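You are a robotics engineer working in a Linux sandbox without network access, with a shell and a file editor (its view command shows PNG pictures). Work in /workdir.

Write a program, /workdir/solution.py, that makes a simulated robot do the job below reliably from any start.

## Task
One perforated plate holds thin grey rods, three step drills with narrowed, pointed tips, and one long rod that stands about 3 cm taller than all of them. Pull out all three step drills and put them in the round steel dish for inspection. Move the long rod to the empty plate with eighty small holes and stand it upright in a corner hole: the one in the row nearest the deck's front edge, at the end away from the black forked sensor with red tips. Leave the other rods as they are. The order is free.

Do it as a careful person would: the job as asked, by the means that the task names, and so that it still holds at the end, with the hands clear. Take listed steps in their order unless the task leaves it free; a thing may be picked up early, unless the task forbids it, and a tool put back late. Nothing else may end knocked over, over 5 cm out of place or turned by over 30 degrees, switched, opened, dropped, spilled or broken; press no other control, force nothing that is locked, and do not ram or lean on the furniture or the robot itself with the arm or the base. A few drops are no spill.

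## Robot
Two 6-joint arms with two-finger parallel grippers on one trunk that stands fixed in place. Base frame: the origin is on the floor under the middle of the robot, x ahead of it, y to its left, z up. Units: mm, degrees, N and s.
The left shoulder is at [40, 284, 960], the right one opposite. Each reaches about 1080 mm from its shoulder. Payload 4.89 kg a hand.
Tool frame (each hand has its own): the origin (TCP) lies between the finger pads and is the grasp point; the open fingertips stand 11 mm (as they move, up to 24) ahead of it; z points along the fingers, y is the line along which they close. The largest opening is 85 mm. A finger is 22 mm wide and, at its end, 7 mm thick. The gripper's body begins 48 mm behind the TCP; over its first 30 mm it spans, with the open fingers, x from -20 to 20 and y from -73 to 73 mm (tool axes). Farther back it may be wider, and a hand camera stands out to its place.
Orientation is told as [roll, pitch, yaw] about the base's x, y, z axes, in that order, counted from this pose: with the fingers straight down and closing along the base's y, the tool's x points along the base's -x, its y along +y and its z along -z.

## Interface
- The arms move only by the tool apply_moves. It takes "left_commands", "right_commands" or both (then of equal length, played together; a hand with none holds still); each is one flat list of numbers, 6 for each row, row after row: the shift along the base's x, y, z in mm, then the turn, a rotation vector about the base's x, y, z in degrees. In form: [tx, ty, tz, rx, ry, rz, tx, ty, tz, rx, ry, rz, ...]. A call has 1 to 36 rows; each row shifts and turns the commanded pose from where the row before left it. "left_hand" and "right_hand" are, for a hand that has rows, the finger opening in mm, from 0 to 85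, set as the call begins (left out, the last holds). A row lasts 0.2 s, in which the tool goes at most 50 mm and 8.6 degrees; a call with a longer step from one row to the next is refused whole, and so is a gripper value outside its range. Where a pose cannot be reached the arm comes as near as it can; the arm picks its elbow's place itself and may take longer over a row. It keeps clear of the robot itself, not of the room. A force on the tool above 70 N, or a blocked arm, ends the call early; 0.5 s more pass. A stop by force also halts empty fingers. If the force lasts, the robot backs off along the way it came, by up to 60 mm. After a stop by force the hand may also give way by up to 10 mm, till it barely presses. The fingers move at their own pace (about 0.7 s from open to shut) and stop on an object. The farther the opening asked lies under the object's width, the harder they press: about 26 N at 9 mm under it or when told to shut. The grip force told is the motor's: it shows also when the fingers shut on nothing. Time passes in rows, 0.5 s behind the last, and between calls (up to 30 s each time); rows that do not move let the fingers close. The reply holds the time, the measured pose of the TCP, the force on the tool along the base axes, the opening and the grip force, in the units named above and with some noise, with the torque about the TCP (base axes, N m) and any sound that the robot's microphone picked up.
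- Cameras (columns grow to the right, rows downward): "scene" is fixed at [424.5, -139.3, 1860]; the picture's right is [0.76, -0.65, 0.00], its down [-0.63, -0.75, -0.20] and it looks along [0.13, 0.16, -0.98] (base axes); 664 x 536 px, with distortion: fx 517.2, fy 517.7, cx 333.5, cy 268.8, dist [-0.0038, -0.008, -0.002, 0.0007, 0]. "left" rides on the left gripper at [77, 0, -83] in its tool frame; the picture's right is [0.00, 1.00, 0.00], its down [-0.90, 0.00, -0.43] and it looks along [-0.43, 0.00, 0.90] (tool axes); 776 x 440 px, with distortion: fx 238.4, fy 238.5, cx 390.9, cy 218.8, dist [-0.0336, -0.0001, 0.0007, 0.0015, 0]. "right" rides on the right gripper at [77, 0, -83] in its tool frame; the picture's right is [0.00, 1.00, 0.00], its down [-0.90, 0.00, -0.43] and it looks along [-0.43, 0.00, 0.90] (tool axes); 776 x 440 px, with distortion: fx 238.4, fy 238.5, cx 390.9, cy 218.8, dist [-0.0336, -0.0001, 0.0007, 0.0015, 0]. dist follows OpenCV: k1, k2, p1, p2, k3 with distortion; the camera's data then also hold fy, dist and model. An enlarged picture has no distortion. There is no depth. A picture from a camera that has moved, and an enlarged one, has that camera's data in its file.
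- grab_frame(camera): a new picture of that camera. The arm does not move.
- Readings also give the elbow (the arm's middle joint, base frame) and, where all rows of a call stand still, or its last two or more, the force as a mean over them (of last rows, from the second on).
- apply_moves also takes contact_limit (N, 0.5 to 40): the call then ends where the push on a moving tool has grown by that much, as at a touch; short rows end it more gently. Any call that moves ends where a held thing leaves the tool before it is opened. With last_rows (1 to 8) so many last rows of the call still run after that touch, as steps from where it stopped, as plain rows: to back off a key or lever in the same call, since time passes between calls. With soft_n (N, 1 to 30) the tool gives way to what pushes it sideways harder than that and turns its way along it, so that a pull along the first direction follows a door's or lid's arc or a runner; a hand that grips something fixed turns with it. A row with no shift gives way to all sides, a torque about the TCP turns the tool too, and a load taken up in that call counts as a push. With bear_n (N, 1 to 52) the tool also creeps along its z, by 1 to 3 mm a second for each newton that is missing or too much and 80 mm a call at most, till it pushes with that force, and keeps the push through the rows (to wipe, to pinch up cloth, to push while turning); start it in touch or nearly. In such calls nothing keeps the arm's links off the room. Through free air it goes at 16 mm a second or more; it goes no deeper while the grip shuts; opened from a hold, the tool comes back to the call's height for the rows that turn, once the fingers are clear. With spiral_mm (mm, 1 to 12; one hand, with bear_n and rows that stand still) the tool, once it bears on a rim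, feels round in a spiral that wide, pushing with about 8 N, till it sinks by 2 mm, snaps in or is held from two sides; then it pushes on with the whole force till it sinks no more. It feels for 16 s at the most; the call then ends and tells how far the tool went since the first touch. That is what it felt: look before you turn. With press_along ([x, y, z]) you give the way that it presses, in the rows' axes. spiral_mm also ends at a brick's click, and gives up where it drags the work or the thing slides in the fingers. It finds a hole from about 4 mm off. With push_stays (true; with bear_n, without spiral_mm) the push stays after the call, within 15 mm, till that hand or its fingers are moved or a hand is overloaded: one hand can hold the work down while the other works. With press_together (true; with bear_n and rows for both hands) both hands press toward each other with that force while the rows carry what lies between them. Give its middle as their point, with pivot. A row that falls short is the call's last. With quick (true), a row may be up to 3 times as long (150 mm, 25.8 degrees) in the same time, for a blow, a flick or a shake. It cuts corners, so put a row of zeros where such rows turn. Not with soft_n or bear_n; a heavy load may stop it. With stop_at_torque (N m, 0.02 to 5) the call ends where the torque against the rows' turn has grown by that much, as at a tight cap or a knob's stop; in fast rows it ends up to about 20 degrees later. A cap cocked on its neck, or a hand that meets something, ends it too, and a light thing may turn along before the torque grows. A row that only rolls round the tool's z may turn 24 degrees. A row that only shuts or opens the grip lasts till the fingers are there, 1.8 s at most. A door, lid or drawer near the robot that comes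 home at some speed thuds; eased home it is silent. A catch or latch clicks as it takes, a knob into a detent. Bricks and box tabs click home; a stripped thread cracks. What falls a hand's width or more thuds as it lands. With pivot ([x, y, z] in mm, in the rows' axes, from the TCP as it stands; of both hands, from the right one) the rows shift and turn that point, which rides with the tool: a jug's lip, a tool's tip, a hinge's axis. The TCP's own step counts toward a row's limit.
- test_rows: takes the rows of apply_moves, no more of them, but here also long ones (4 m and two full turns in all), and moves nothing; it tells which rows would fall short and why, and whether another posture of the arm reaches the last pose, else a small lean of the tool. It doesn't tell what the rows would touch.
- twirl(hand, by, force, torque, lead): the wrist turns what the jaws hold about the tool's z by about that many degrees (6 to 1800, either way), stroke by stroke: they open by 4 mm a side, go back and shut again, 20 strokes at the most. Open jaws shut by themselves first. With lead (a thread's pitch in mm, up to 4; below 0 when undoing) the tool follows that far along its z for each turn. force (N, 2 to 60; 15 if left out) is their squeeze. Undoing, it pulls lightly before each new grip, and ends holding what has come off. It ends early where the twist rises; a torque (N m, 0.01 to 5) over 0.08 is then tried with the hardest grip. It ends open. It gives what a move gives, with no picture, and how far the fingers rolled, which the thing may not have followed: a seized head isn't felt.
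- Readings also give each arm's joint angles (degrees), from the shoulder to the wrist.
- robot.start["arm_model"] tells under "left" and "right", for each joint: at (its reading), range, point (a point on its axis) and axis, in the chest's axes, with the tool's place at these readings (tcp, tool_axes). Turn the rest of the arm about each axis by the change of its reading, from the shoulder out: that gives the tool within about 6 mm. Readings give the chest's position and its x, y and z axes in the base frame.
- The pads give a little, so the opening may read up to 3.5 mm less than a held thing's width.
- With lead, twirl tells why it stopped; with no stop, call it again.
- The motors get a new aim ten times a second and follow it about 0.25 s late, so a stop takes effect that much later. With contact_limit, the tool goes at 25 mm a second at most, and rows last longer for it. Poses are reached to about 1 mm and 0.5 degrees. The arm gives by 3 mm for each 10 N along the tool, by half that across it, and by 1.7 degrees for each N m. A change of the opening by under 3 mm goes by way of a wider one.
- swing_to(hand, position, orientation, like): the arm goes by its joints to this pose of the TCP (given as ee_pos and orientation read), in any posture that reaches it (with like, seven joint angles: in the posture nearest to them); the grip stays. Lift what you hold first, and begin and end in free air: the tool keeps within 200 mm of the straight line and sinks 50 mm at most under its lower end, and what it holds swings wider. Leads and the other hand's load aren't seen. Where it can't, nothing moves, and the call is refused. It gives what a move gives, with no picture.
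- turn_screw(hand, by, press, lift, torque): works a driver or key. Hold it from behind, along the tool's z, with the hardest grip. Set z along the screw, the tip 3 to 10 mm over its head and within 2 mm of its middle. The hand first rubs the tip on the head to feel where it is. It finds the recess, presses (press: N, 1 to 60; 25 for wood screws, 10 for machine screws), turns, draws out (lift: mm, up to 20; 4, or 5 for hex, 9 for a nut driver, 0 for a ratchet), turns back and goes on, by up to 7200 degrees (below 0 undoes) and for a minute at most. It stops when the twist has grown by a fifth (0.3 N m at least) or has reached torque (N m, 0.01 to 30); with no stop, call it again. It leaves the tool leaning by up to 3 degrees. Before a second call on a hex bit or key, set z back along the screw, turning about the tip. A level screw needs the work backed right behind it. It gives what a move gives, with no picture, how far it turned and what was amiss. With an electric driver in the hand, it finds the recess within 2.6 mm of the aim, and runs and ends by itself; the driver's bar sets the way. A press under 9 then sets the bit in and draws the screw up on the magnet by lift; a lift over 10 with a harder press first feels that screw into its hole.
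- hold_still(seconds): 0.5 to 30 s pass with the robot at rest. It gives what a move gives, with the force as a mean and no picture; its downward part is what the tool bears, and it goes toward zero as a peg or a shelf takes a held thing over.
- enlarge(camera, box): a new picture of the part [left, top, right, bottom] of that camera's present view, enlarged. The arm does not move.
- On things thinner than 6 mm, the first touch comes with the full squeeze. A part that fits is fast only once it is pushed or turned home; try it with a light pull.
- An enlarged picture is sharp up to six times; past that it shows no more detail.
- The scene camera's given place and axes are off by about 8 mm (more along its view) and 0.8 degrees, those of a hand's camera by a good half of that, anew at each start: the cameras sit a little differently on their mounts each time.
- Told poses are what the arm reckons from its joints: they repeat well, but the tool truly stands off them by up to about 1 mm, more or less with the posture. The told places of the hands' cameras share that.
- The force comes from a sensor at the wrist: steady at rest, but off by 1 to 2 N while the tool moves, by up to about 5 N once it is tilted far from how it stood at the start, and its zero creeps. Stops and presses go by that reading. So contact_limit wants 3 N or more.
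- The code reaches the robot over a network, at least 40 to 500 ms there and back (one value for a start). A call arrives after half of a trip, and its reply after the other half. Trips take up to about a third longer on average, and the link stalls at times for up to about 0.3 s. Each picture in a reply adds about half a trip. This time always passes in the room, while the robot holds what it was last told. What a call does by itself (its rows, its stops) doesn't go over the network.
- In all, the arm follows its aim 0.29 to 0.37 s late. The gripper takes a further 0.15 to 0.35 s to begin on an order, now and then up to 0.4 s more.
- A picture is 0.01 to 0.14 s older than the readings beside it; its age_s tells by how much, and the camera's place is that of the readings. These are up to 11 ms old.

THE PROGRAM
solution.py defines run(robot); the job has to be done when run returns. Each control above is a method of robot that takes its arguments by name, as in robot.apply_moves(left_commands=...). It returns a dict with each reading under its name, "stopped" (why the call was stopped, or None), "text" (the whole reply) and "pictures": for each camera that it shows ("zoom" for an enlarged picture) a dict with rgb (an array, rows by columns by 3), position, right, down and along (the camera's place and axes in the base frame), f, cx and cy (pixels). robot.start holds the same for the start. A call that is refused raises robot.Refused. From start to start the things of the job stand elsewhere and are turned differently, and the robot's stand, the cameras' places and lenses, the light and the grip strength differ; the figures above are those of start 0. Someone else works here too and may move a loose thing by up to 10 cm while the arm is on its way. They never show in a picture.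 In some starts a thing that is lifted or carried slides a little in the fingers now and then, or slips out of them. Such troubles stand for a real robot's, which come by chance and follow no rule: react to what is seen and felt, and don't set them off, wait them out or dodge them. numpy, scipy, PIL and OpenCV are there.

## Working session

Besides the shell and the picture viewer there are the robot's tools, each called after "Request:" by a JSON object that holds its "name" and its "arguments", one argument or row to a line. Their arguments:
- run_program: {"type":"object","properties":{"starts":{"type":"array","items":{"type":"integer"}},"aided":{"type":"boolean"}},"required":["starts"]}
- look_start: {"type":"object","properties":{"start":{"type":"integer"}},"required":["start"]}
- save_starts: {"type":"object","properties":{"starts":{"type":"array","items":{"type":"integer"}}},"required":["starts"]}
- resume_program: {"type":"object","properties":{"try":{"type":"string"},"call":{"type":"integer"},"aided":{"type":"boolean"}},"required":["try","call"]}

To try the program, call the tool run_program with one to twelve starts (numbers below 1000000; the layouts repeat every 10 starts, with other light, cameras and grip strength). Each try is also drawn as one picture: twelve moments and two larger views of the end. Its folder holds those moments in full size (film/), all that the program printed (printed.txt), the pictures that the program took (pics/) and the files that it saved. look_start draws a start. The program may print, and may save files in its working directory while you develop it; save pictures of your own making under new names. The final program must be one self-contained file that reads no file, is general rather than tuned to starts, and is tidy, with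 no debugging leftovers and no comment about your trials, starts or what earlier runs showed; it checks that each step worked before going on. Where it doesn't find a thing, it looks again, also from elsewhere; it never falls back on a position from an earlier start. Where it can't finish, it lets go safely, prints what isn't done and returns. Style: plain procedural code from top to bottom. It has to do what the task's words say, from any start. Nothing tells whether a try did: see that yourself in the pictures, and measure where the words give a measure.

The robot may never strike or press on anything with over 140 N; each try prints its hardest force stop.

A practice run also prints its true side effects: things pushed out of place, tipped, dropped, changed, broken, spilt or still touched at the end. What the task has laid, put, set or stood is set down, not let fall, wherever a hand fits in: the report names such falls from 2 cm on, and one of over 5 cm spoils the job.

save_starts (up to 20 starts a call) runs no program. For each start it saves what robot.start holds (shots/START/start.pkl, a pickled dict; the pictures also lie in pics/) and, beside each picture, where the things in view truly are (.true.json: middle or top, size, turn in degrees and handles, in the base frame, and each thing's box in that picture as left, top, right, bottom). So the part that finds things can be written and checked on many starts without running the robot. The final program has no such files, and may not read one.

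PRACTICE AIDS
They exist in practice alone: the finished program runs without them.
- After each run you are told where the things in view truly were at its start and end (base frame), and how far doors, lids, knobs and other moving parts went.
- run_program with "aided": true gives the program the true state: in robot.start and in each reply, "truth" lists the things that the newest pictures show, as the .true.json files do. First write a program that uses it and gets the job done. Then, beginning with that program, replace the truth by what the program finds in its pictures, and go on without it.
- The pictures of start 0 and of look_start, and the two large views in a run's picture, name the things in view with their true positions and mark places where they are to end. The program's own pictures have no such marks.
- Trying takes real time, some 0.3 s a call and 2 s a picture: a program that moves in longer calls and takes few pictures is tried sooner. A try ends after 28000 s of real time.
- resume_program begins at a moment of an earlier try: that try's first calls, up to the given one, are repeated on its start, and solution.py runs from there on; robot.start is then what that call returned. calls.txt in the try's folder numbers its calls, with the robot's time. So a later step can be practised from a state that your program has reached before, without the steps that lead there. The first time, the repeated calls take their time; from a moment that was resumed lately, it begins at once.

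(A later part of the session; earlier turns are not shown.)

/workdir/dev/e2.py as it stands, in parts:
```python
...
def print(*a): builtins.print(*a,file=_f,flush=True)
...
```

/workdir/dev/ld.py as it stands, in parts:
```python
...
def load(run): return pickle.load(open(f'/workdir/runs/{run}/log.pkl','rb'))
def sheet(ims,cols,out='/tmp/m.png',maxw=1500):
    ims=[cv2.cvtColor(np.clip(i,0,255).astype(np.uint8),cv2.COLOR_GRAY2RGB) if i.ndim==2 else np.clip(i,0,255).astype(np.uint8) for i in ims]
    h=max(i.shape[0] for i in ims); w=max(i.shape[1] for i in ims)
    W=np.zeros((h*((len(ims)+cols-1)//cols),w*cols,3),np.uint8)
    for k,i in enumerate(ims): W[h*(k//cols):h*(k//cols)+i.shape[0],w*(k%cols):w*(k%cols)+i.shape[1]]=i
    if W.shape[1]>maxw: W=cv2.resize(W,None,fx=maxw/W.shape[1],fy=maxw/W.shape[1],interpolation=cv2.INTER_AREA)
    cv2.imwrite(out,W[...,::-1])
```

View /tmp/m.png

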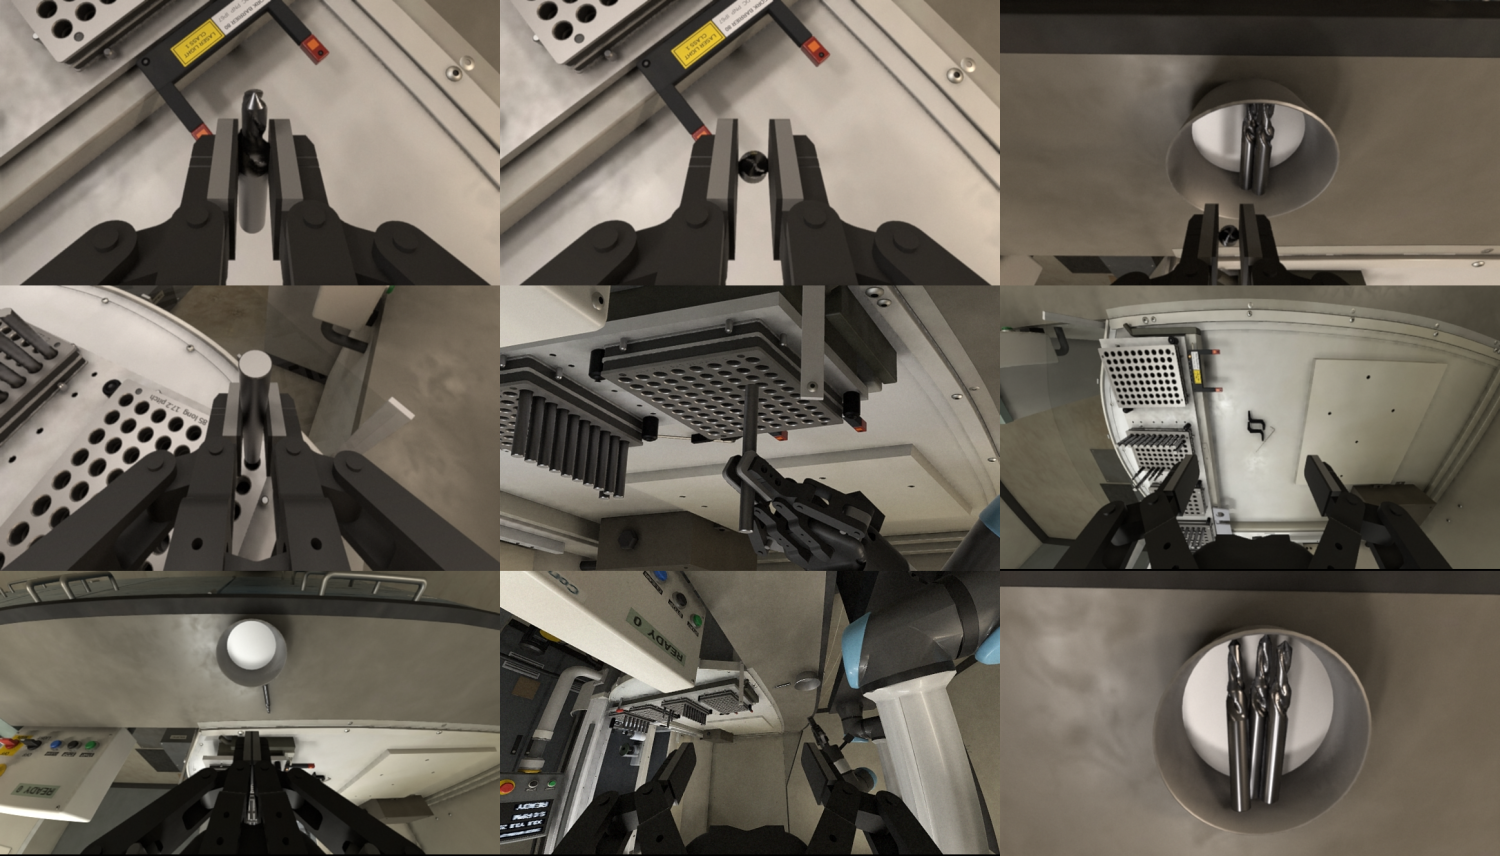

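```bash
cd /workdir/dev; cat > v1.py <<'E'
import numpy as np, cv2
from scipy.optimize import least_squares
from scipy.spatial.transform import Rotation
UP=np.array([0.,0.,1.])
PITCH=np.array([17.5,17.15])
GRID=np.array([(i-3.5,j-4.5) for i in range(8) for j in range(10)])
def project(pic,points,mount=None):
    mount=pic['mount'] if mount is None else mount
    axes=np.c_[pic['right'],pic['down'],pic['along']]
    local=((np.asarray(points,float)-pic['position'])@axes-mount[:3])@Rotation.from_rotvec(mount[3:],degrees=True).as_matrix()
    depth=np.maximum(local[...,2],1.0)
    x,y=local[...,0]/depth,local[...,1]/depth
    k1,k2,p1,p2,k3=pic.get('dist',np.zeros(5))
    r2=np.minimum(x*x+y*y,6.0)
    gain=1+r2*(k1+r2*(k2+r2*k3))
    u=x*gain+2*p1*x*y+p2*(r2+2*x*x); v=y*gain+p1*(r2+2*y*y)+2*p2*x*y
    px=np.stack([pic['cx']+pic['f']*u,pic['cy']+pic.get('fy',pic['f'])*v],-1)
    return np.where((r2<6.0)[...,None],px,-1e3)
def sample(img,px,fill=np.nan):
    px=px.astype(np.float32)
    return cv2.remap(img,px[...,0],px[...,1],cv2.INTER_LINEAR,borderMode=cv2.BORDER_CONSTANT,borderValue=(fill,)*3)
def sheet_at(centre,half,step):
    t=np.arange(-round(half/step),round(half/step)+1)*step
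    x,y=np.meshgrid(t,t)
    return np.stack([x,y,0*x],-1)+centre
def ring_map(pic,plane,radius,floor=0.02):
    step=plane[0,1,0]-plane[0,0,0]
    flat=cv2.GaussianBlur(sample(pic['grey'],project(pic,plane)),(0,0),0.8)
    gy,gx=np.gradient(flat)
    size=np.hypot(gx,gy)+floor*(flat+30)
    n=int(radius/step+3); y,x=np.mgrid[-n:n+1,-n:n+1]; r=np.hypot(x,y)+1e-6
    w=np.exp(-0.5*((r-radius/step)/0.7)**2); w/=w.sum()
    return sum(cv2.filter2D(np.nan_to_num(g/size),-1,w*c/r,borderType=cv2.BORDER_CONSTANT) for g,c in((gx,x),(gy,y)))
def holes(plate,grid=GRID,pitch=PITCH):
    return Rotation.from_rotvec(UP*plate[3],degrees=True).apply(np.c_[grid*pitch,np.zeros(len(grid))])+plate[:3]
def match_grid(rings,plane,yaws):
    step=plane[0,1,0]-plane[0,0,0]; best=(-1,None)
    wide=cv2.dilate(rings,np.ones((2*round(1.5/step)+1,)*2,np.uint8))*0.7+rings*0.3
    n=int(105/step)
    for yaw in yaws:
        k=np.zeros((2*n+1,2*n+1),np.float32); ij=np.round(holes(np.array([0,0,0,yaw]))/step).astype(int)+n
        k[ij[:,1],ij[:,0]]=1/80
        _,s,_,(c,r)=cv2.minMaxLoc(cv2.filter2D(wide,-1,k,borderType=cv2.BORDER_CONSTANT))
        if s>best[0]: best=(s,np.r_[plane[r,c],yaw])
    return best
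def peaks(rings,plane,points,reach):
    step=plane[0,1,0]-plane[0,0,0]; n=round(reach/step); out=[]; sc=[]
    for c,r in np.round((points[:,:2]-plane[0,0,:2])/step).astype(int):
        w=rings[r-n:r+n+1,c-n:c+n+1]; top=w.max(); wt=np.maximum(w-top+0.15,0)**2
        out.append((plane[r-n:r+n+1,c-n:c+n+1]*wt[...,None]).sum((0,1))/wt.sum()); sc.append(top)
    return np.array(out),np.array(sc)
def prep(e,mount=None):
    p=dict(e['pic']); p['grey']=p['rgb'].astype(np.float32).mean(2); p['mount']=np.zeros(6) if mount is None else mount; return p
def calib(pics,plate,free=False,R=6.3):
    mount=np.zeros(6)
    for it in range(2):
        obs=[]
        for p in pics:
            p['mount']=mount
            plane=sheet_at(plate[:3],135,0.5); rings=ring_map(p,plane,R)
            guess=match_grid(rings,plane,plate[3]+np.arange(-2,3))[1] if it==0 else plate
            pts,sc=peaks(rings,plane,holes(guess),4 if it==0 else 2.5); ok=sc>0.45
            obs.append((p,ok,project(p,pts[ok])))
        def res(v):
            pitch=v[10:12] if free else PITCH
            return np.concatenate([(project(p,holes(v[6:10],GRID,pitch)[ok],v[:6])-px).ravel() for p,ok,px in obs]+[v[:3]*0.3,v[3:6]*3])
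        r=least_squares(res,np.r_[mount,plate,PITCH],loss='soft_l1'); mount,plate=r.x[:6],r.x[6:10]
    return mount,plate,r.x[10:],np.sqrt(np.mean(r.fun**2)),[o[1].sum() for o in obs],np.median(sc)
if __name__=='__main__':
    from ld import *
    import time
    np.set_printoptions(precision=2,suppress=True,linewidth=200,legacy='1.25')
    for s in range(10):
        L=load(f'004_start{s}'); t=time.time()
        plane=sheet_at([750,0,890],450,1.5)
        out=[match_grid(ring_map(prep(e),plane,6.0),plane,np.arange(-90,90,2)) for e in L if e['tag']=='survey']
        print(s,[(round(a,2),b) for a,b in out],round(time.time()-t,1))
        plate=max(out,key=lambda o:o[0])[1]
        print('   ',*calib([prep(e) for e in L if e['tag']=='D'],plate,True),round(time.time()-t,1))
E
python3 v1.py
```

```text
0 [(0.89, array([676.5,   0. , 890. ,   0. ])), (0.9, array([672. ,  13.5, 890. ,   0. ]))] 1.6
    [ 2.14 -3.61  0.58  0.45 -0.17 -0.13] [673.83   6.46 889.69   0.83] [18.02 17.73] 0.2632539554880248 [80, 80, 80] 0.9264773 2.1
1 [(0.88, array([666., -54., 890.,   0.])), (0.89, array([678., -45., 890.,   0.]))] 1.6
    [ 2.05  1.57 -0.87 -0.2   0.2   0.02] [673.04 -43.12 889.48   0.83] [18.1  17.72] 0.5198415297063597 [80, 80, 80] 0.9191654 2.1
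2 [(0.84, array([669. ,  64.5, 890. ,   0. ])), (0.89, array([660. ,  52.5, 890. ,   0. ]))] 1.6
    [ -1.61   4.07 -12.05  -0.48  -0.19  -0.27] [674.02  56.64 890.39   0.67] [17.61 17.31] 0.33288419747454573 [80, 80, 80] 0.9140924 2.1
3 [(0.86, array([672.,  15., 890.,   0.])), (0.89, array([669.,   3., 890.,   0.]))] 1.6
    [ 1.25  2.97 -0.37  0.05 -0.69 -0.53] [675.05   5.97 888.9    0.98] [17.12 16.93] 0.19641596746088907 [80, 80, 80] 0.91190547 2.1
4 [(0.89, array([678. ,   4.5, 890. ,   0. ])), (0.87, array([676.5,  -6. , 890. ,   0. ]))] 1.6
    [-1.45 -2.53 -4.22  0.26  0.35 -0.63] [674.71   6.08 888.64   1.11] [17.73 17.54] 0.26444907894174946 [80, 80, 80] 0.91330785 2.0
5 [(0.91, array([676.5, -43.5, 890. ,   0. ])), (0.89, array([673.5, -49.5, 890. ,   0. ]))] 1.5
    [-0.73 -0.53  0.95  0.39  0.31 -0.11] [674.4  -44.73 889.59   0.68] [17.04 16.83] 0.12979415674668004 [80, 80, 80] 0.9177152 2.1
6 [(0.89, array([675.,  63., 890.,   0.])), (0.89, array([664.5,  55.5, 890. ,   2. ]))] 1.6
    [-4.57 -2.8  -0.22 -0.25  0.23 -0.08] [673.5   55.59 889.61   0.7 ] [16.77 16.56] 0.26512763575313153 [80, 80, 80] 0.90151066 2.1
7 [(0.84, array([676.5,  18. , 890. ,   2. ])), (0.92, array([670.5,   4.5, 890. ,   0. ]))] 1.6
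    [-22.44   5.2    0.78   0.71   4.77 -19.26] [674.18   1.93 867.56  21.2 ] [17.94 17.81] 3.453170177010061 [76, 80, 31] 0.22123697 2.1
8 [(0.9, array([672., -42., 890.,   0.])), (0.91, array([675. , -28.5, 890. ,   2. ]))] 1.6
    [-0.26 -2.26 -0.43  0.    0.04 -0.23] [674.11 -43.48 888.4    0.61] [17.47 17.27] 0.1430832671122167 [80, 80, 80] 0.90778655 2.1
9 [(0.91, array([667.5,  57. , 890. ,   0. ])), (0.92, array([669.,  48., 890.,   0.]))] 1.6
    [-3.35  2.23  0.43 -0.32  0.25 -0.09] [673.75  55.29 889.13   0.66] [17.47 17.27] 0.12319806986096778 [80, 80, 80] 0.9179399 2.0
```

```bash
cd /workdir/dev; sed -i 's/17.5,17.15/17.4,17.2/' v1.py; cat > t1.py <<'E'
from v1 import *; from ld import *
np.set_printoptions(precision=2,suppress=True,linewidth=200,legacy='1.25')
sh={0:0,1:-50,2:50,3:0,4:0,5:-50,6:50,7:0,8:-50,9:50}
ims=[]
for s in range(10):
    L=load(f'004_start{s}'); plate=np.array([674,6+sh[s],890,0.8])
    pics=[prep(e) for e in L if e['tag']=='D']; obs=[]; info=[]
    for p in pics:
        plane=sheet_at(plate[:3],135,0.5); rings=ring_map(p,plane,6.3)
        sc0,g=match_grid(rings,plane,plate[3]+np.arange(-2,3))
        pts,sc=peaks(rings,plane,holes(g),4); ok=sc>.45; px=project(p,pts[ok])
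        r=least_squares(lambda m:(project(p,holes(plate)[ok],m)-px).ravel(),np.zeros(6),loss='soft_l1'); p['mount']=r.x
        if s==0: print([(R,round(float(np.mean(peaks(ring_map(p,plane,R,0.3),plane,holes(plate),1)[1])),2)) for R in (5.5,5.75,6,6.25,6.5,6.75,7)])
        rings=ring_map(p,plane,6.3,0.1); pts,sc=peaks(rings,plane,holes(plate),2); ok=sc>.3; px=project(p,pts[ok])
        r=least_squares(lambda m:(project(p,holes(plate)[ok],m)-px).ravel(),np.zeros(6),loss='soft_l1')
        obs.append((p,ok,px)); info.append((r.x,round(r.fun.std(),2)))
        if s in(1,7): ims.append(sample(p['rgb'],project(p,sheet_at(plate[:3],110,0.5)),0))
    print(s,*info)
    for nf in (0,1):
        def res(v): return np.concatenate([(project(dict(p,f=p['f']*(1+v[10]*nf/100)),holes(v[6:10])[ok],v[:6])-px).ravel() for p,ok,px in obs])
        r=least_squares(res,np.r_[np.zeros(6),plate,0],loss='soft_l1'); print('     ',r.x-np.r_[np.zeros(6),plate,0],round(r.fun.std(),2))
sheet(ims,3)
E
python3 t1.py | sed 's/array//g'
```

```text
[(5.5, 0.55), (5.75, 0.56), (6, 0.54), (6.25, 0.51), (6.5, 0.46), (6.75, 0.39), (7, 0.31)]
[(5.5, 0.51), (5.75, 0.53), (6, 0.52), (6.25, 0.48), (6.5, 0.43), (6.75, 0.37), (7, 0.29)]
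[(5.5, 0.53), (5.75, 0.53), (6, 0.51), (6.25, 0.47), (6.5, 0.42), (6.75, 0.37), (7, 0.3)]
0 (([ 1.87, -3.93,  9.02,  0.44, -0.22, -0.1 ]), 0.07) (([ 1.24, -4.87,  8.88,  0.36, -0.07, -0.07]), 0.07) (([ 1.74, -4.34,  9.06,  0.54, -0.06, -0.15]), 0.07)
      [ 2.16 -4.02  9.06  0.5  -0.18 -0.37 -0.17  0.43 -0.19  0.27  0.  ] 0.12
      [ 2.15 -4.08 10.54  0.49 -0.18 -0.34 -0.17  0.43 -0.13  0.24 -0.69] 0.11
1 (([ 1.41,  1.06,  9.78, -0.35,  0.2 ,  0.07]), 0.07) (([ 0.59, -0.95,  9.49, -0.5 ,  0.23,  0.07]), 0.08) (([ 2.08, -0.61,  9.51, -0.2 ,  0.09,  0.07]), 0.06)
      [ 2.09  0.46  9.79 -0.23  0.15  0.06 -0.81  0.75 -0.51 -0.01  0.  ] 0.21
      [ 2.07  0.4  11.23 -0.25  0.15  0.09 -0.81  0.75 -0.46 -0.03 -0.67] 0.21
2 (([-2.88,  4.25, -8.46, -0.34, -0.03, -0.31]), 0.06) (([-2.76,  2.07, -8.14, -0.73,  0.02, -0.39]), 0.07) (([-1.33,  3.47, -7.86, -0.48, -0.13, -0.46]), 0.05)
      [-1.32  3.37 -8.77 -0.56 -0.22 -0.57  0.01  0.62  0.53  0.16  0.  ] 0.2
      [-1.32  3.32 -7.81 -0.57 -0.22 -0.55  0.01  0.62  0.57  0.15 -0.41] 0.2
3 (([ 0.94,  2.5 , -5.61, -0.04, -0.72, -0.31]), 0.06) (([ 1.29,  2.06, -5.31, -0.2 , -0.51, -0.32]), 0.06) (([ 1.82,  2.88, -5.86, -0.03, -0.61, -0.4 ]), 0.07)
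      [ 1.46  3.18 -4.22  0.01 -0.72 -0.65  1.04 -0.02 -1.14  0.3   0.  ] 0.15
      [ 1.44  3.11 -2.84 -0.01 -0.73 -0.63  1.04 -0.02 -1.09  0.28 -0.6 ] 0.15
4 (([-2.64, -3.75, -0.75,  0.1 ,  0.52, -0.24]), 0.08) (([-1.82, -4.59, -0.71, -0.11,  0.52, -0.31]), 0.07) (([-1.16, -3.56, -1.06,  0.2 ,  0.46, -0.37]), 0.07)
      [-1.55 -3.22  0.39  0.19  0.38 -0.66  0.67  0.11 -1.13  0.34  0.  ] 0.25
      [-1.53 -3.31  2.6   0.17  0.38 -0.63  0.66  0.11 -1.05  0.3  -0.98] 0.25
5 (([-0.52,  0.54, -4.82,  0.63,  0.39, -0.2 ]), 0.05) (([-1.42, -0.23, -4.62,  0.2 ,  0.6 , -0.22]), 0.08) (([-0.63,  0.68, -4.84,  0.45,  0.3 , -0.22]), 0.04)
      [-0.87  0.07 -4.1   0.42  0.34 -0.21  0.4  -0.75 -0.46 -0.02  0.  ] 0.12
      [-0.87  0.01 -2.97  0.41  0.34 -0.19  0.4  -0.75 -0.42 -0.04 -0.49] 0.12
6 (([ -4.6 ,  -1.33, -10.6 ,  -0.21,   0.32,  -0.14]), 0.07) (([ -6.2 ,  -2.82, -10.81,  -0.56,   0.48,  -0.16]), 0.07) (([ -5.67,  -2.4 , -10.94,  -0.32,   0.29,  -0.2 ]), 0.05)
      [ -4.99  -2.18 -10.46  -0.29   0.29  -0.14  -0.54  -0.4   -0.38  -0.03   0.  ] 0.09
      [-4.97 -2.22 -9.35 -0.3   0.28 -0.13 -0.54 -0.4  -0.34 -0.05 -0.47] 0.08
7 (([ -7.46,   5.56, -10.47,   0.36,   0.08,   0.56]), 0.07) (([ -9.12,   3.99, -11.7 ,   0.35,   0.14,   0.51]), 0.06) (([ 0.04, -9.45, -4.34,  0.58, -0.  ,  0.59]), 0.05)
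      [-20.13  -3.9   10.51  -0.89   4.08 -17.47   0.17  -3.67 -21.67  18.6    0.  ] 5.06
      [-21.06  -4.07 -11.24  -0.93   4.02 -18.24   0.07  -3.61 -22.07  19.32   9.11] 4.96
8 (([-1.18, -2.55, -1.03, -0.23,  0.15, -0.36]), 0.08) (([-0.84, -4.02, -0.86, -0.29,  0.17, -0.41]), 0.06) (([ 0.15, -3.22, -0.7 ,  0.04,  0.04, -0.43]), 0.08)
      [-0.27 -2.54  0.39 -0.05  0.05 -0.33  0.08  0.54 -1.45 -0.09  0.  ] 0.13
      [-0.26 -2.59  1.71 -0.06  0.05 -0.31  0.08  0.54 -1.4  -0.11 -0.58] 0.13
9 (([-3.25,  2.71,  0.61, -0.27,  0.41, -0.16]), 0.08) (([-4.35,  1.94,  0.47, -0.56,  0.49, -0.2 ]), 0.06) (([-3.86,  2.08,  0.44, -0.34,  0.25, -0.24]), 0.06)
      [-3.49  1.97  1.29 -0.36  0.29 -0.1  -0.27 -0.7  -0.78 -0.12  0.  ] 0.09
      [-3.47  1.91  2.54 -0.38  0.28 -0.08 -0.27 -0.69 -0.74 -0.14 -0.56] 0.09
```

View /tmp/m.png

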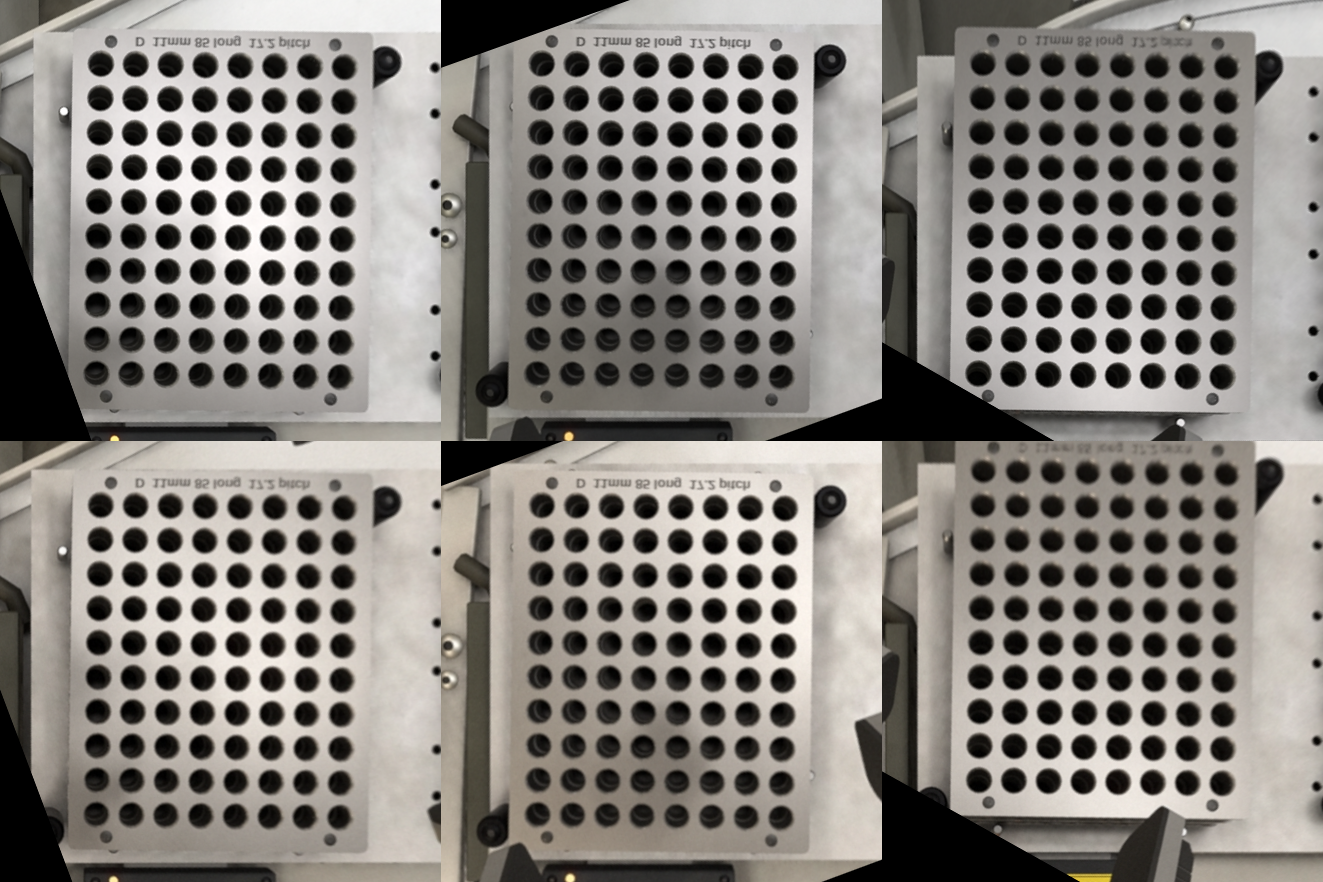

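```bash
cd /workdir/dev; cat > v2.py <<'E'
from v1 import *
def match_grid(rings,plane,yaws,scales=(1,)):
    step=plane[0,1,0]-plane[0,0,0]; best=(-1,None,None)
    wide=cv2.dilate(rings,np.ones((2*round(1.5/step)+1,)*2,np.uint8))*0.7+rings*0.3
    n=int(112/step)
    for yaw in yaws:
      for scale in scales:
        k=np.zeros((2*n+1,2*n+1),np.float32); sp=holes(np.array([0,0,0,yaw]))*scale; ij=np.round(sp/step).astype(int)+n
        k[ij[:,1],ij[:,0]]=1/80
        _,s,_,(c,r)=cv2.minMaxLoc(cv2.filter2D(wide,-1,k,borderType=cv2.BORDER_CONSTANT))
        if s>best[0]: best=(s,np.r_[plane[r,c],yaw],sp+plane[r,c])
    return best
def sight_holes(pic,plate):
    pic=dict(pic)
    plane=sheet_at(plate[:3],150,1.0); rings=ring_map(pic,plane,6)
    s,_,spots=match_grid(rings,plane,plate[3]+np.arange(-3,4,1.5),np.arange(0.92,1.09,0.02))
    pts,sc=peaks(rings,plane,spots,5); ok=sc>0.6; px=project(pic,pts[ok])
    pic['mount']=least_squares(lambda m:(project(pic,holes(plate)[ok],m)-px).ravel(),pic['mount'],loss='soft_l1').x
    plane=sheet_at(plate[:3],110,0.5)
    pts,sc=peaks(ring_map(pic,plane,6),plane,holes(plate),2); ok=sc>0.75
    return ok,project(pic,pts[ok]),s
def adjust(obs,mount,plate,fix_mount=False):
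    def res(v):
        return np.concatenate([(project(p,holes(v[6:10])[ok],v[:6])-px).ravel() for p,ok,px in obs]+[(v[:6]-mount)*1000 if fix_mount else v[:6]*[.1,.1,.1,1,1,1]])
    r=least_squares(res,np.r_[mount,plate],loss='soft_l1',x_scale='jac'); return r.x[:6],r.x[6:],r.fun.std()
if __name__=='__main__':
    from ld import *
    import time,pickle
    np.set_printoptions(precision=2,suppress=True,linewidth=200,legacy='1.25')
    sh={0:0,1:-50,2:50,3:0,4:0,5:-50,6:50,7:0,8:-50,9:50}; out={}
    for s in range(10):
        L=load(f'004_start{s}'); plate=np.array([680,0+sh[s],890,0]); mount=np.zeros(6); obs=[]
        for e in L:
            if e['tag']=='D':
                p=prep(e,mount); ok,px,_=sight_holes(p,plate); obs.append((p,ok,px)); mount,plate,rms=adjust(obs,mount,plate)
        C=plate+[222,-2,0,0]; obs=[]; ss=[]
        for e in L:
            if e['tag']=='C':
                p=prep(e,mount); ok,px,sc=sight_holes(p,C); obs.append((p,ok,px)); ss.append((ok.sum(),round(sc,2),adjust(obs[-1:],mount,C,True)[1]-[897.5,sh[s],890,0]))
        _,C,r2=adjust(obs,mount,C,True)
        print(s,plate-[0,sh[s],0,0],round(rms,2),C-[0,sh[s],0,0],round(r2,2),holes(C)[72]-[0,sh[s],0],*ss)
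        out[s]=(mount,plate,C)
    pickle.dump(out,open('cal004.pkl','wb'))
E
python3 v2.py | sed 's/array//g'
```

```text
0 [673.82   6.44 889.56   1.02] 0.13 [897.79   0.51 889.88  -0.75] 0.22 [958.13 -43.28 889.88] (64, 0.87, ([ 0.11,  0.65, -0.05, -0.76])) (65, 0.87, ([ 0.46,  0.41, -0.28, -0.76])) (67, 0.89, ([ 0.36,  0.48, -0.16, -0.73]))
1 [673.16   6.77 889.27   0.81] 0.21 [897.04   0.32 888.43  -0.98] 0.31 [957.2  -43.72 888.43] (65, 0.86, ([-0.56,  0.82, -0.92, -0.97])) (64, 0.87, ([-0.46,  0.31, -1.56, -0.99])) (66, 0.88, ([-0.52,  0.13, -0.81, -0.97]))
2 [674.01   6.62 890.34   0.95] 0.21 [898.13   0.78 890.43  -0.84] 0.27 [958.39 -43.12 890.43] (65, 0.86, ([ 0.8 ,  0.93,  0.85, -0.82])) (63, 0.86, ([ 0.56,  0.73,  0.26, -0.87])) (67, 0.88, ([ 0.49,  0.81,  0.79, -0.83]))
3 [675.02   6.   888.63   1.03] 0.15 [898.84   0.56 889.34  -0.74] 0.27 [959.18 -43.22 889.34] (64, 0.86, ([ 1.35,  0.3 , -1.16, -0.76])) (60, 0.86, ([ 1.77,  0.39, -1.21, -0.75])) (66, 0.88, ([ 1.29,  0.64, -1.3 , -0.72]))
4 [674.66   6.11 888.63   1.13] 0.26 [898.73   0.87 888.93  -0.64] 0.43 [959.15 -42.81 888.93] (64, 0.86, ([ 1.61,  0.53, -1.13, -0.67])) (67, 0.87, ([ 1.43,  0.96, -1.84, -0.62])) (66, 0.88, ([ 0.87,  0.91, -0.67, -0.61]))
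5 [674.37   5.27 889.36   0.76] 0.14 [898.21  -0.66 889.63  -1.03] 0.33 [958.33 -44.75 889.63] (64, 0.87, ([ 1.  , -0.69, -0.49, -1.06])) (63, 0.87, ([ 0.88, -0.86, -0.64, -1.  ])) (67, 0.89, ([ 0.39, -0.56, -0.38, -1.  ]))
6 [673.44   5.62 889.41   0.76] 0.12 [897.24  -0.33 889.47  -1.03] 0.21 [957.36 -44.42 889.47] (65, 0.87, ([-0.1 , -0.31, -0.35, -1.04])) (65, 0.87, ([-0.16, -0.38, -0.83, -1.02])) (67, 0.89, ([-0.43, -0.32, -0.49, -1.01]))
7 [672.7    6.34 888.72   0.73] 0.21 [896.63   0.15 889.03  -1.02] 0.33 [956.76 -43.92 889.03] (65, 0.86, ([-0.71, -0.14, -0.99, -1.03])) (64, 0.86, ([-0.63,  0.2 , -1.87, -1.04])) (68, 0.89, ([-1.01,  0.2 , -0.6 , -0.99]))
8 [674.07   6.55 888.29   0.67] 0.12 [898.16   0.58 888.53  -1.1 ] 0.28 [958.22 -43.58 888.53] (64, 0.86, ([ 0.4 ,  0.53, -1.6 , -1.09])) (65, 0.87, ([ 0.91,  0.4 , -1.95, -1.14])) (65, 0.88, ([ 0.86,  0.66, -1.65, -1.09]))
9 [673.71   5.33 888.99   0.65] 0.11 [897.71  -0.62 889.28  -1.13] 0.24 [957.75 -44.82 889.28] (65, 0.86, ([ 0.19, -0.8 , -0.8 , -1.15])) (61, 0.87, ([ 0.4 , -0.81, -1.33, -1.13])) (65, 0.88, ([ 0.3 , -0.46, -0.99, -1.12]))
```

```bash
cd /workdir/dev; cat > v3.py <<'E'
from v2 import *
def unit(v): return v/np.linalg.norm(v,axis=-1,keepdims=True)
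def column_marks(pic,plate):
    spots=holes(plate); g=cv2.GaussianBlur(pic['grey'],(0,0),0.7)
    plane=sheet_at(plate[:3],110,0.5)
    ring=peaks(ring_map(pic,plane,6),plane,spots,1)[1]
    level=np.nanmedian(sample(g,project(pic,holes(plate,GRID+0.5)[None])))
    side=unit(np.cross(spots-pic['position'],UP))
    def col(z0,z1,offs):
        pts=spots[:,None,None]+np.arange(z0,z1,1.)[:,None,None]*UP+np.array(offs)[:,None]*side[:,None,None]
        return sample(g,project(pic,pts.reshape(80,-1,3))).reshape(80,-1,len(offs))
    dark=np.percentile(np.median(col(4,50,[-2.5,-1.2,0,1.2,2.5]),2),85,axis=1)/level
    caps=[]
    a=np.linspace(0,2*np.pi,32,endpoint=False); circ=np.c_[np.cos(a),np.sin(a),0*a]
    for h in (60,93):
        best=np.zeros(80)
        for dx in np.arange(-2,2.1,0.5):
          for dy in np.arange(-2,2.1,0.5):
            v=sample(g,project(pic,spots[:,None]+[dx,dy,h]+np.concatenate([circ*r for r in(2,4.7,6.3)]))).reshape(80,3,32)
            m=v[:,:2].mean((1,2))[:,None]
            best=np.fmax(best,((abs(v[:,2]-v[:,1])>0.08*m)&(abs(v[:,1]-m)<0.08*m)&(abs(v[:,0]-m)<0.08*m)&(m>0.5*level)).mean(1))
        caps.append(best)
    return np.c_[ring,dark,caps[0],caps[1]]
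if __name__=='__main__':
    from ld import *
    import time,pickle
    np.set_printoptions(precision=2,suppress=True,linewidth=200,legacy='1.25')
    cal=pickle.load(open('cal004.pkl','rb')); F=[]; ims=[]
    for s in range(10):
        L=load(f'004_start{s}'); mount,D,C=cal[s]
        pics=[prep(e,mount) for e in L if e['tag']=='C']
        F.append([column_marks(p,C) for p in pics])
        if s in (2,): ims+=[p['rgb'] for p in pics]
    F=np.array(F); kind=np.zeros(80,int); kind[:10]=1; kind[19]=1; kind[72]=2; kind[[70,73,74]]=3
    for k,n in enumerate(['empty','thin','long','drill']):
        f=F[:,:,kind==k]; print(n)
        for nm,g in (('max',f.max(1)),('med',np.median(f,1)),('min',f.min(1))): print('  ',nm,g.min((0,1)),g.max((0,1)))
    sheet(ims,3)
E
python3 v3.py
```

```text
empty
   max [0.9  0.76 0.   0.  ] [0.96 1.24 0.53 0.5 ]
   med [0.84 0.71 0.   0.  ] [0.95 1.17 0.28 0.34]
   min [0.36 0.07 0.   0.  ] [0.94 1.11 0.16 0.25]
thin
   max [0.34 0.82 0.41 0.  ] [0.81 1.08 1.   0.41]
   med [0.24 0.33 0.19 0.  ] [0.75 0.96 0.97 0.34]
   min [0.12 0.21 0.   0.  ] [0.68 0.75 0.78 0.25]
long
   max [0.69 0.25 0.   0.81] [0.77 0.28 0.   1.  ]
   med [0.67 0.23 0.   0.72] [0.74 0.26 0.   0.84]
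   min [0.34 0.21 0.   0.69] [0.66 0.26 0.   0.78]
drill
   max [0.69 0.22 0.06 0.  ] [0.78 0.36 0.28 0.25]
   med [0.65 0.21 0.03 0.  ] [0.77 0.33 0.22 0.16]
   min [0.49 0.19 0.03 0.  ] [0.74 0.31 0.06 0.06]
```

View /tmp/m.png

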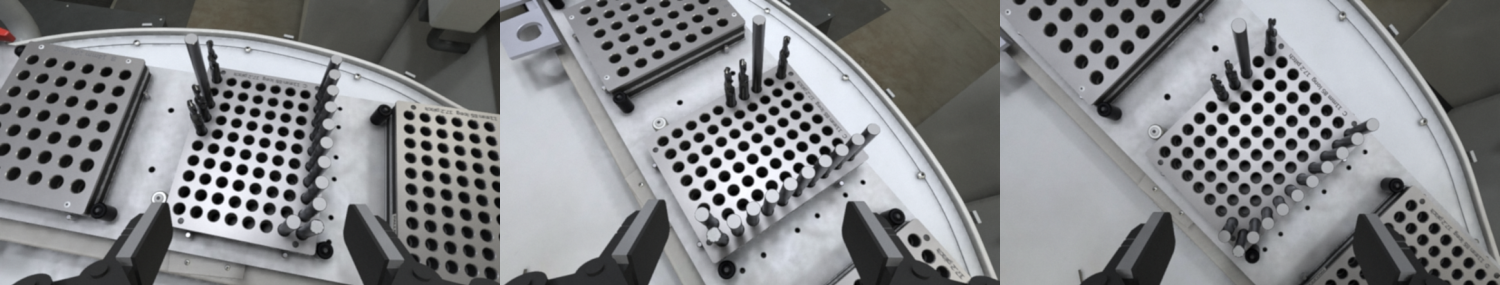

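```bash
cd /workdir/dev; cat > t2.py <<'E'
from v2 import *; from ld import *
import pickle
cal=pickle.load(open('cal004.pkl','rb')); sh={0:0,1:-50,2:50,3:0,4:0,5:-50,6:50,7:0,8:-50,9:50}
# plane-sweep over many calibrated pictures, in the frame of the empty plate
pics=[]
for s in range(10):
    L=load(f'004_start{s}'); mount,D,C=cal[s]
    for e in L:
        if e['name']=='left' and e['tag'] in('survey',): p=prep(e,mount)
        elif e['name']=='scene' and e['tag']=='survey' or e['name']=='right' and e['tag']=='hover':
            p=prep(e); ok,px,sc=sight_holes(p,D)
            p['mount']=least_squares(lambda m:np.r_[(project(p,holes(D)[ok],m)-px).ravel(),m*[.02,.02,.02,.3,.3,.3]],np.zeros(6),loss='soft_l1').x
            if e['name']=='right': print(s,ok.sum(),round(sc,2),p['mount'].round(1))
        elif e['name']=='left': p=prep(e,mount)
        else: continue
        p['position']=p['position']-[674,6+sh[s],890]; p['tag']=(s,e['name'],e['tag']); del p['grey']; pics.append(p)
pickle.dump(pics,open('allpics.pkl','wb'))
def ortho(p,z,x0,x1,y0,y1,st):
    x,y=np.meshgrid(np.arange(x0,x1,st),np.arange(y1,y0,-st)); im=sample(p['rgb'],project(p,np.stack([x,y,0*x+z],-1)),0).copy()
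    for a in range(-500,900,50):
        u=int((a-x0)/st); v=int((y1-a)/st)
        for b in range(-500,900,50): cv2.drawMarker(im,(u,int((y1-b)/st)),(255,0,0),0,5)
        cv2.putText(im,str(a),(u-10,10),0,.35,(255,255,0)); cv2.putText(im,str(a),(0,v+3),0,.35,(255,255,0))
    return im
g=lambda *t:[p for p in pics if p['tag']==t]
sheet([ortho(g(9,'scene','survey')[0],-28,-200,700,-160,200,.85),ortho(g(6,'scene','survey')[0],-90,-500,850,-250,350,1.3)],1)
E
python3 t2.py
```

```text
0 34 0.69 [ 6.4  1.8 -4.7 -0.2 -0.1 -0.4]
1 59 0.73 [ 0.3 -3.6  1.1 -0.1 -0.2 -0.5]
2 10 0.72 [-0.3  0.8 -9.   0.3 -0.2 -0.2]
3 41 0.77 [-6.7 -5.4  3.   0.4  0.2 -0. ]
4 52 0.69 [ 4.2  1.8 -5.9 -0.2 -0.2 -0.3]
6 13 0.72 [ 1.7  2.6  3.4 -0.  -0.  -0.2]
8 57 0.74 [ 5.8  5.   1.5  0.3 -0.3  0.2]
9 19 0.71 [-0.7 -0.5 -5.8 -0.1 -0.5  0. ]
```

View /tmp/m.png

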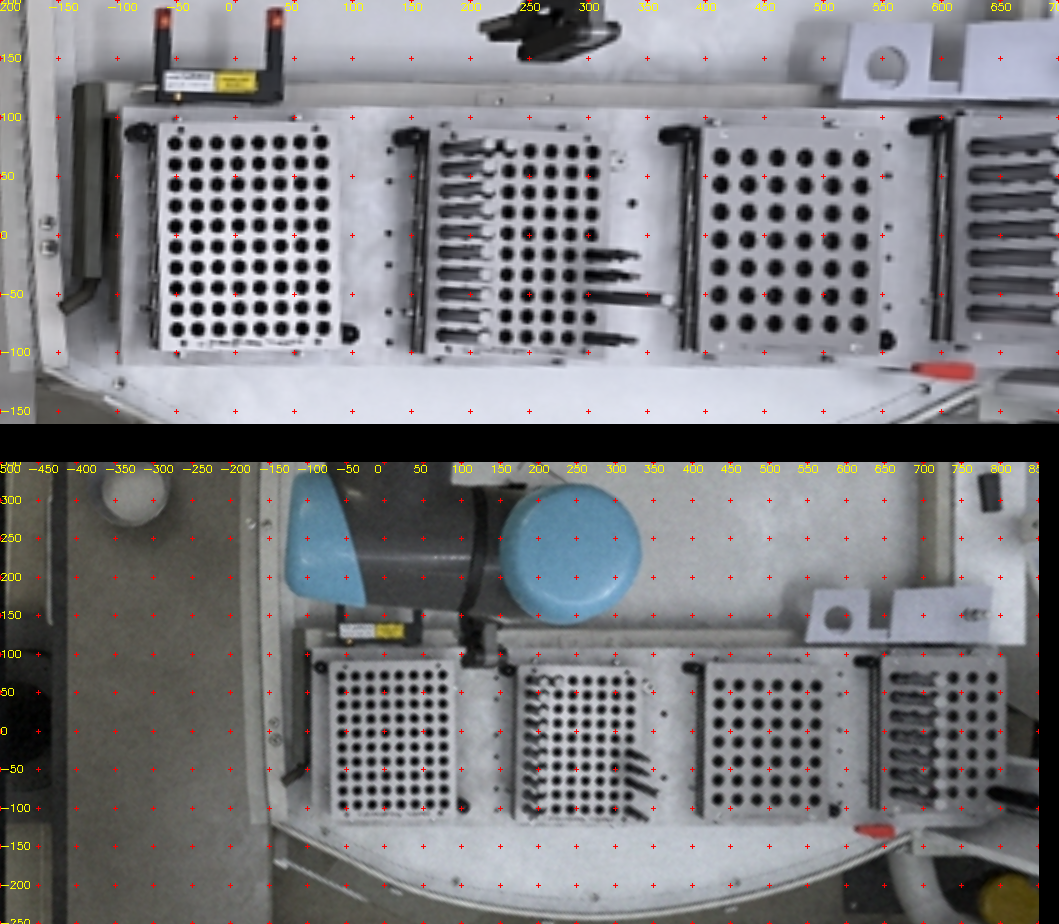

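```bash
cd /workdir/dev; cat > t3.py <<'E'
from v2 import *; from ld import *
import pickle
pics=pickle.load(open('allpics.pkl','rb'))
use=[p for p in pics if p['tag'][2] in('survey','D','C','held','stood')]
for p in use: p['g']=np.log(p['rgb'].astype(np.float32).mean(2)+20)
def height(x,y,half=9):
    out=[]
    zs=np.arange(-100,60,2)
    for z in zs:
        G=[]
        for p in use:
            a=sample(p['g'],project(p,sheet_at([x,y,z],half,1.0)))
            if np.isnan(a).any(): continue
            g=np.array(np.gradient(cv2.GaussianBlur(a,(0,0),1))).ravel(); G.append(g/(np.linalg.norm(g)+.05))
        out.append(np.linalg.norm(np.mean(G,0)) if len(G)>4 else 0)
    return zs[np.argmax(out)],round(max(out),2)
for n,x,y in [('rail hole',130,45),('sensor label',0,131),('red tip',28,183),('red tip2',-68,183),('post',-85,87),('post2',88,-84),('handle',-130,-45),('handle2',-128,120),('side strip',218,115),('strip edge',120,128),('rim screws',-150,0),('rim screw',-158,270),('rim2',-178,270),('rail corner',-97,-108),('deck screw',88,-185),('rim right',270,-225),('jaw',170,290),('sheet corner',-25,375),('sheet hole',85,455),('bracket',550,145),('plateB',400,66),('table edge',-415,0),('robot base',-470,0)]:
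    print(n,x,y,*height(x,y),end=' | ')
# guard post top, from two pictures
g=lambda *t:[p for p in pics if p['tag']==t]
a=g(4,'left','hover')[0]; b=g(4,'right','hover')[0]; k=2328/1500
obs=[(a,np.array([402*k,(408-285.4)*k])),(b,np.array([(812-500)*k,(398-285.4)*k]))]
r=least_squares(lambda P:np.concatenate([project(p,P)-px for p,px in obs]),[-140,-130,50]); print('post top',r.x,r.fun)
# gripper outline in the tool's plane
cal=pickle.load(open('cal004.pkl','rb')); L=load('004_start8'); ims=[]
e=[e for e in L if e['tag']=='hover' and e['name']=='right'][0]; p=prep(e,g(8,'right','hover')[0]['mount'])
def tp(e): return np.array(e['S']['left_ee_pos']),Rotation.from_euler('xyz',e['S']['left_orientation'],degrees=True).as_matrix()@np.diag([-1.,1,-1])
def show(p,e,ax,off):
    P,R=tp(e); a,z=np.meshgrid(np.arange(-80,80,.25),np.arange(50,-80,-.25)); q=np.zeros(a.shape+(3,)); q[...,ax]=a; q[...,1-ax]=off; q[...,2]=z
    im=(255*(sample(p['rgb'],project(p,q@R.T+P),0)/255)**.6).astype(np.uint8)
    for u in range(-80,80,10):
        for v in range(-80,50,10): cv2.drawMarker(im,((u+80)*4,(50-v)*4),(255,0,0) if u*v else (0,255,0),0,3)
    return im
ims.append(show(p,e,0,0))
e=[e for e in L if e['tag']=='hover' and e['name']=='left'][0]; ims.append(show(prep(e,cal[8][0]),e,1,11))
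sheet(ims,2)
E
python3 t3.py
```

```text
rail hole 130 45 -28 0.74 | sensor label 0 131 -24 0.85 | red tip 28 183 -30 0.58 | red tip2 -68 183 -26 0.85 | post -85 87 -6 0.81 | post2 88 -84 -6 0.81 | handle -130 -45 -82 0.75 | handle2 -128 120 -80 0.67 | side strip 218 115 -28 0.51 | strip edge 120 128 -48 0.7 | rim screws -150 0 -82 0.47 | rim screw -158 270 -80 0.67 | rim2 -178 270 -92 0.65 | rail corner -97 -108 -28 0.48 | deck screw 88 -185 -94 0.56 | rim right 270 -225 -84 0.79 | jaw 170 290 -98 0.8 | sheet corner -25 375 34 0.39 | sheet hole 85 455 -82 0.72 | bracket 550 145 -34 0.64 | plateB 400 66 -2 0.82 | table edge -415 0 -88 0.74 | robot base -470 0 -42 0.36 | post top [-134.03949767 -132.75099638   61.00015429] [-0.43935462 -0.37735026  0.77213552  0.08901154]
```

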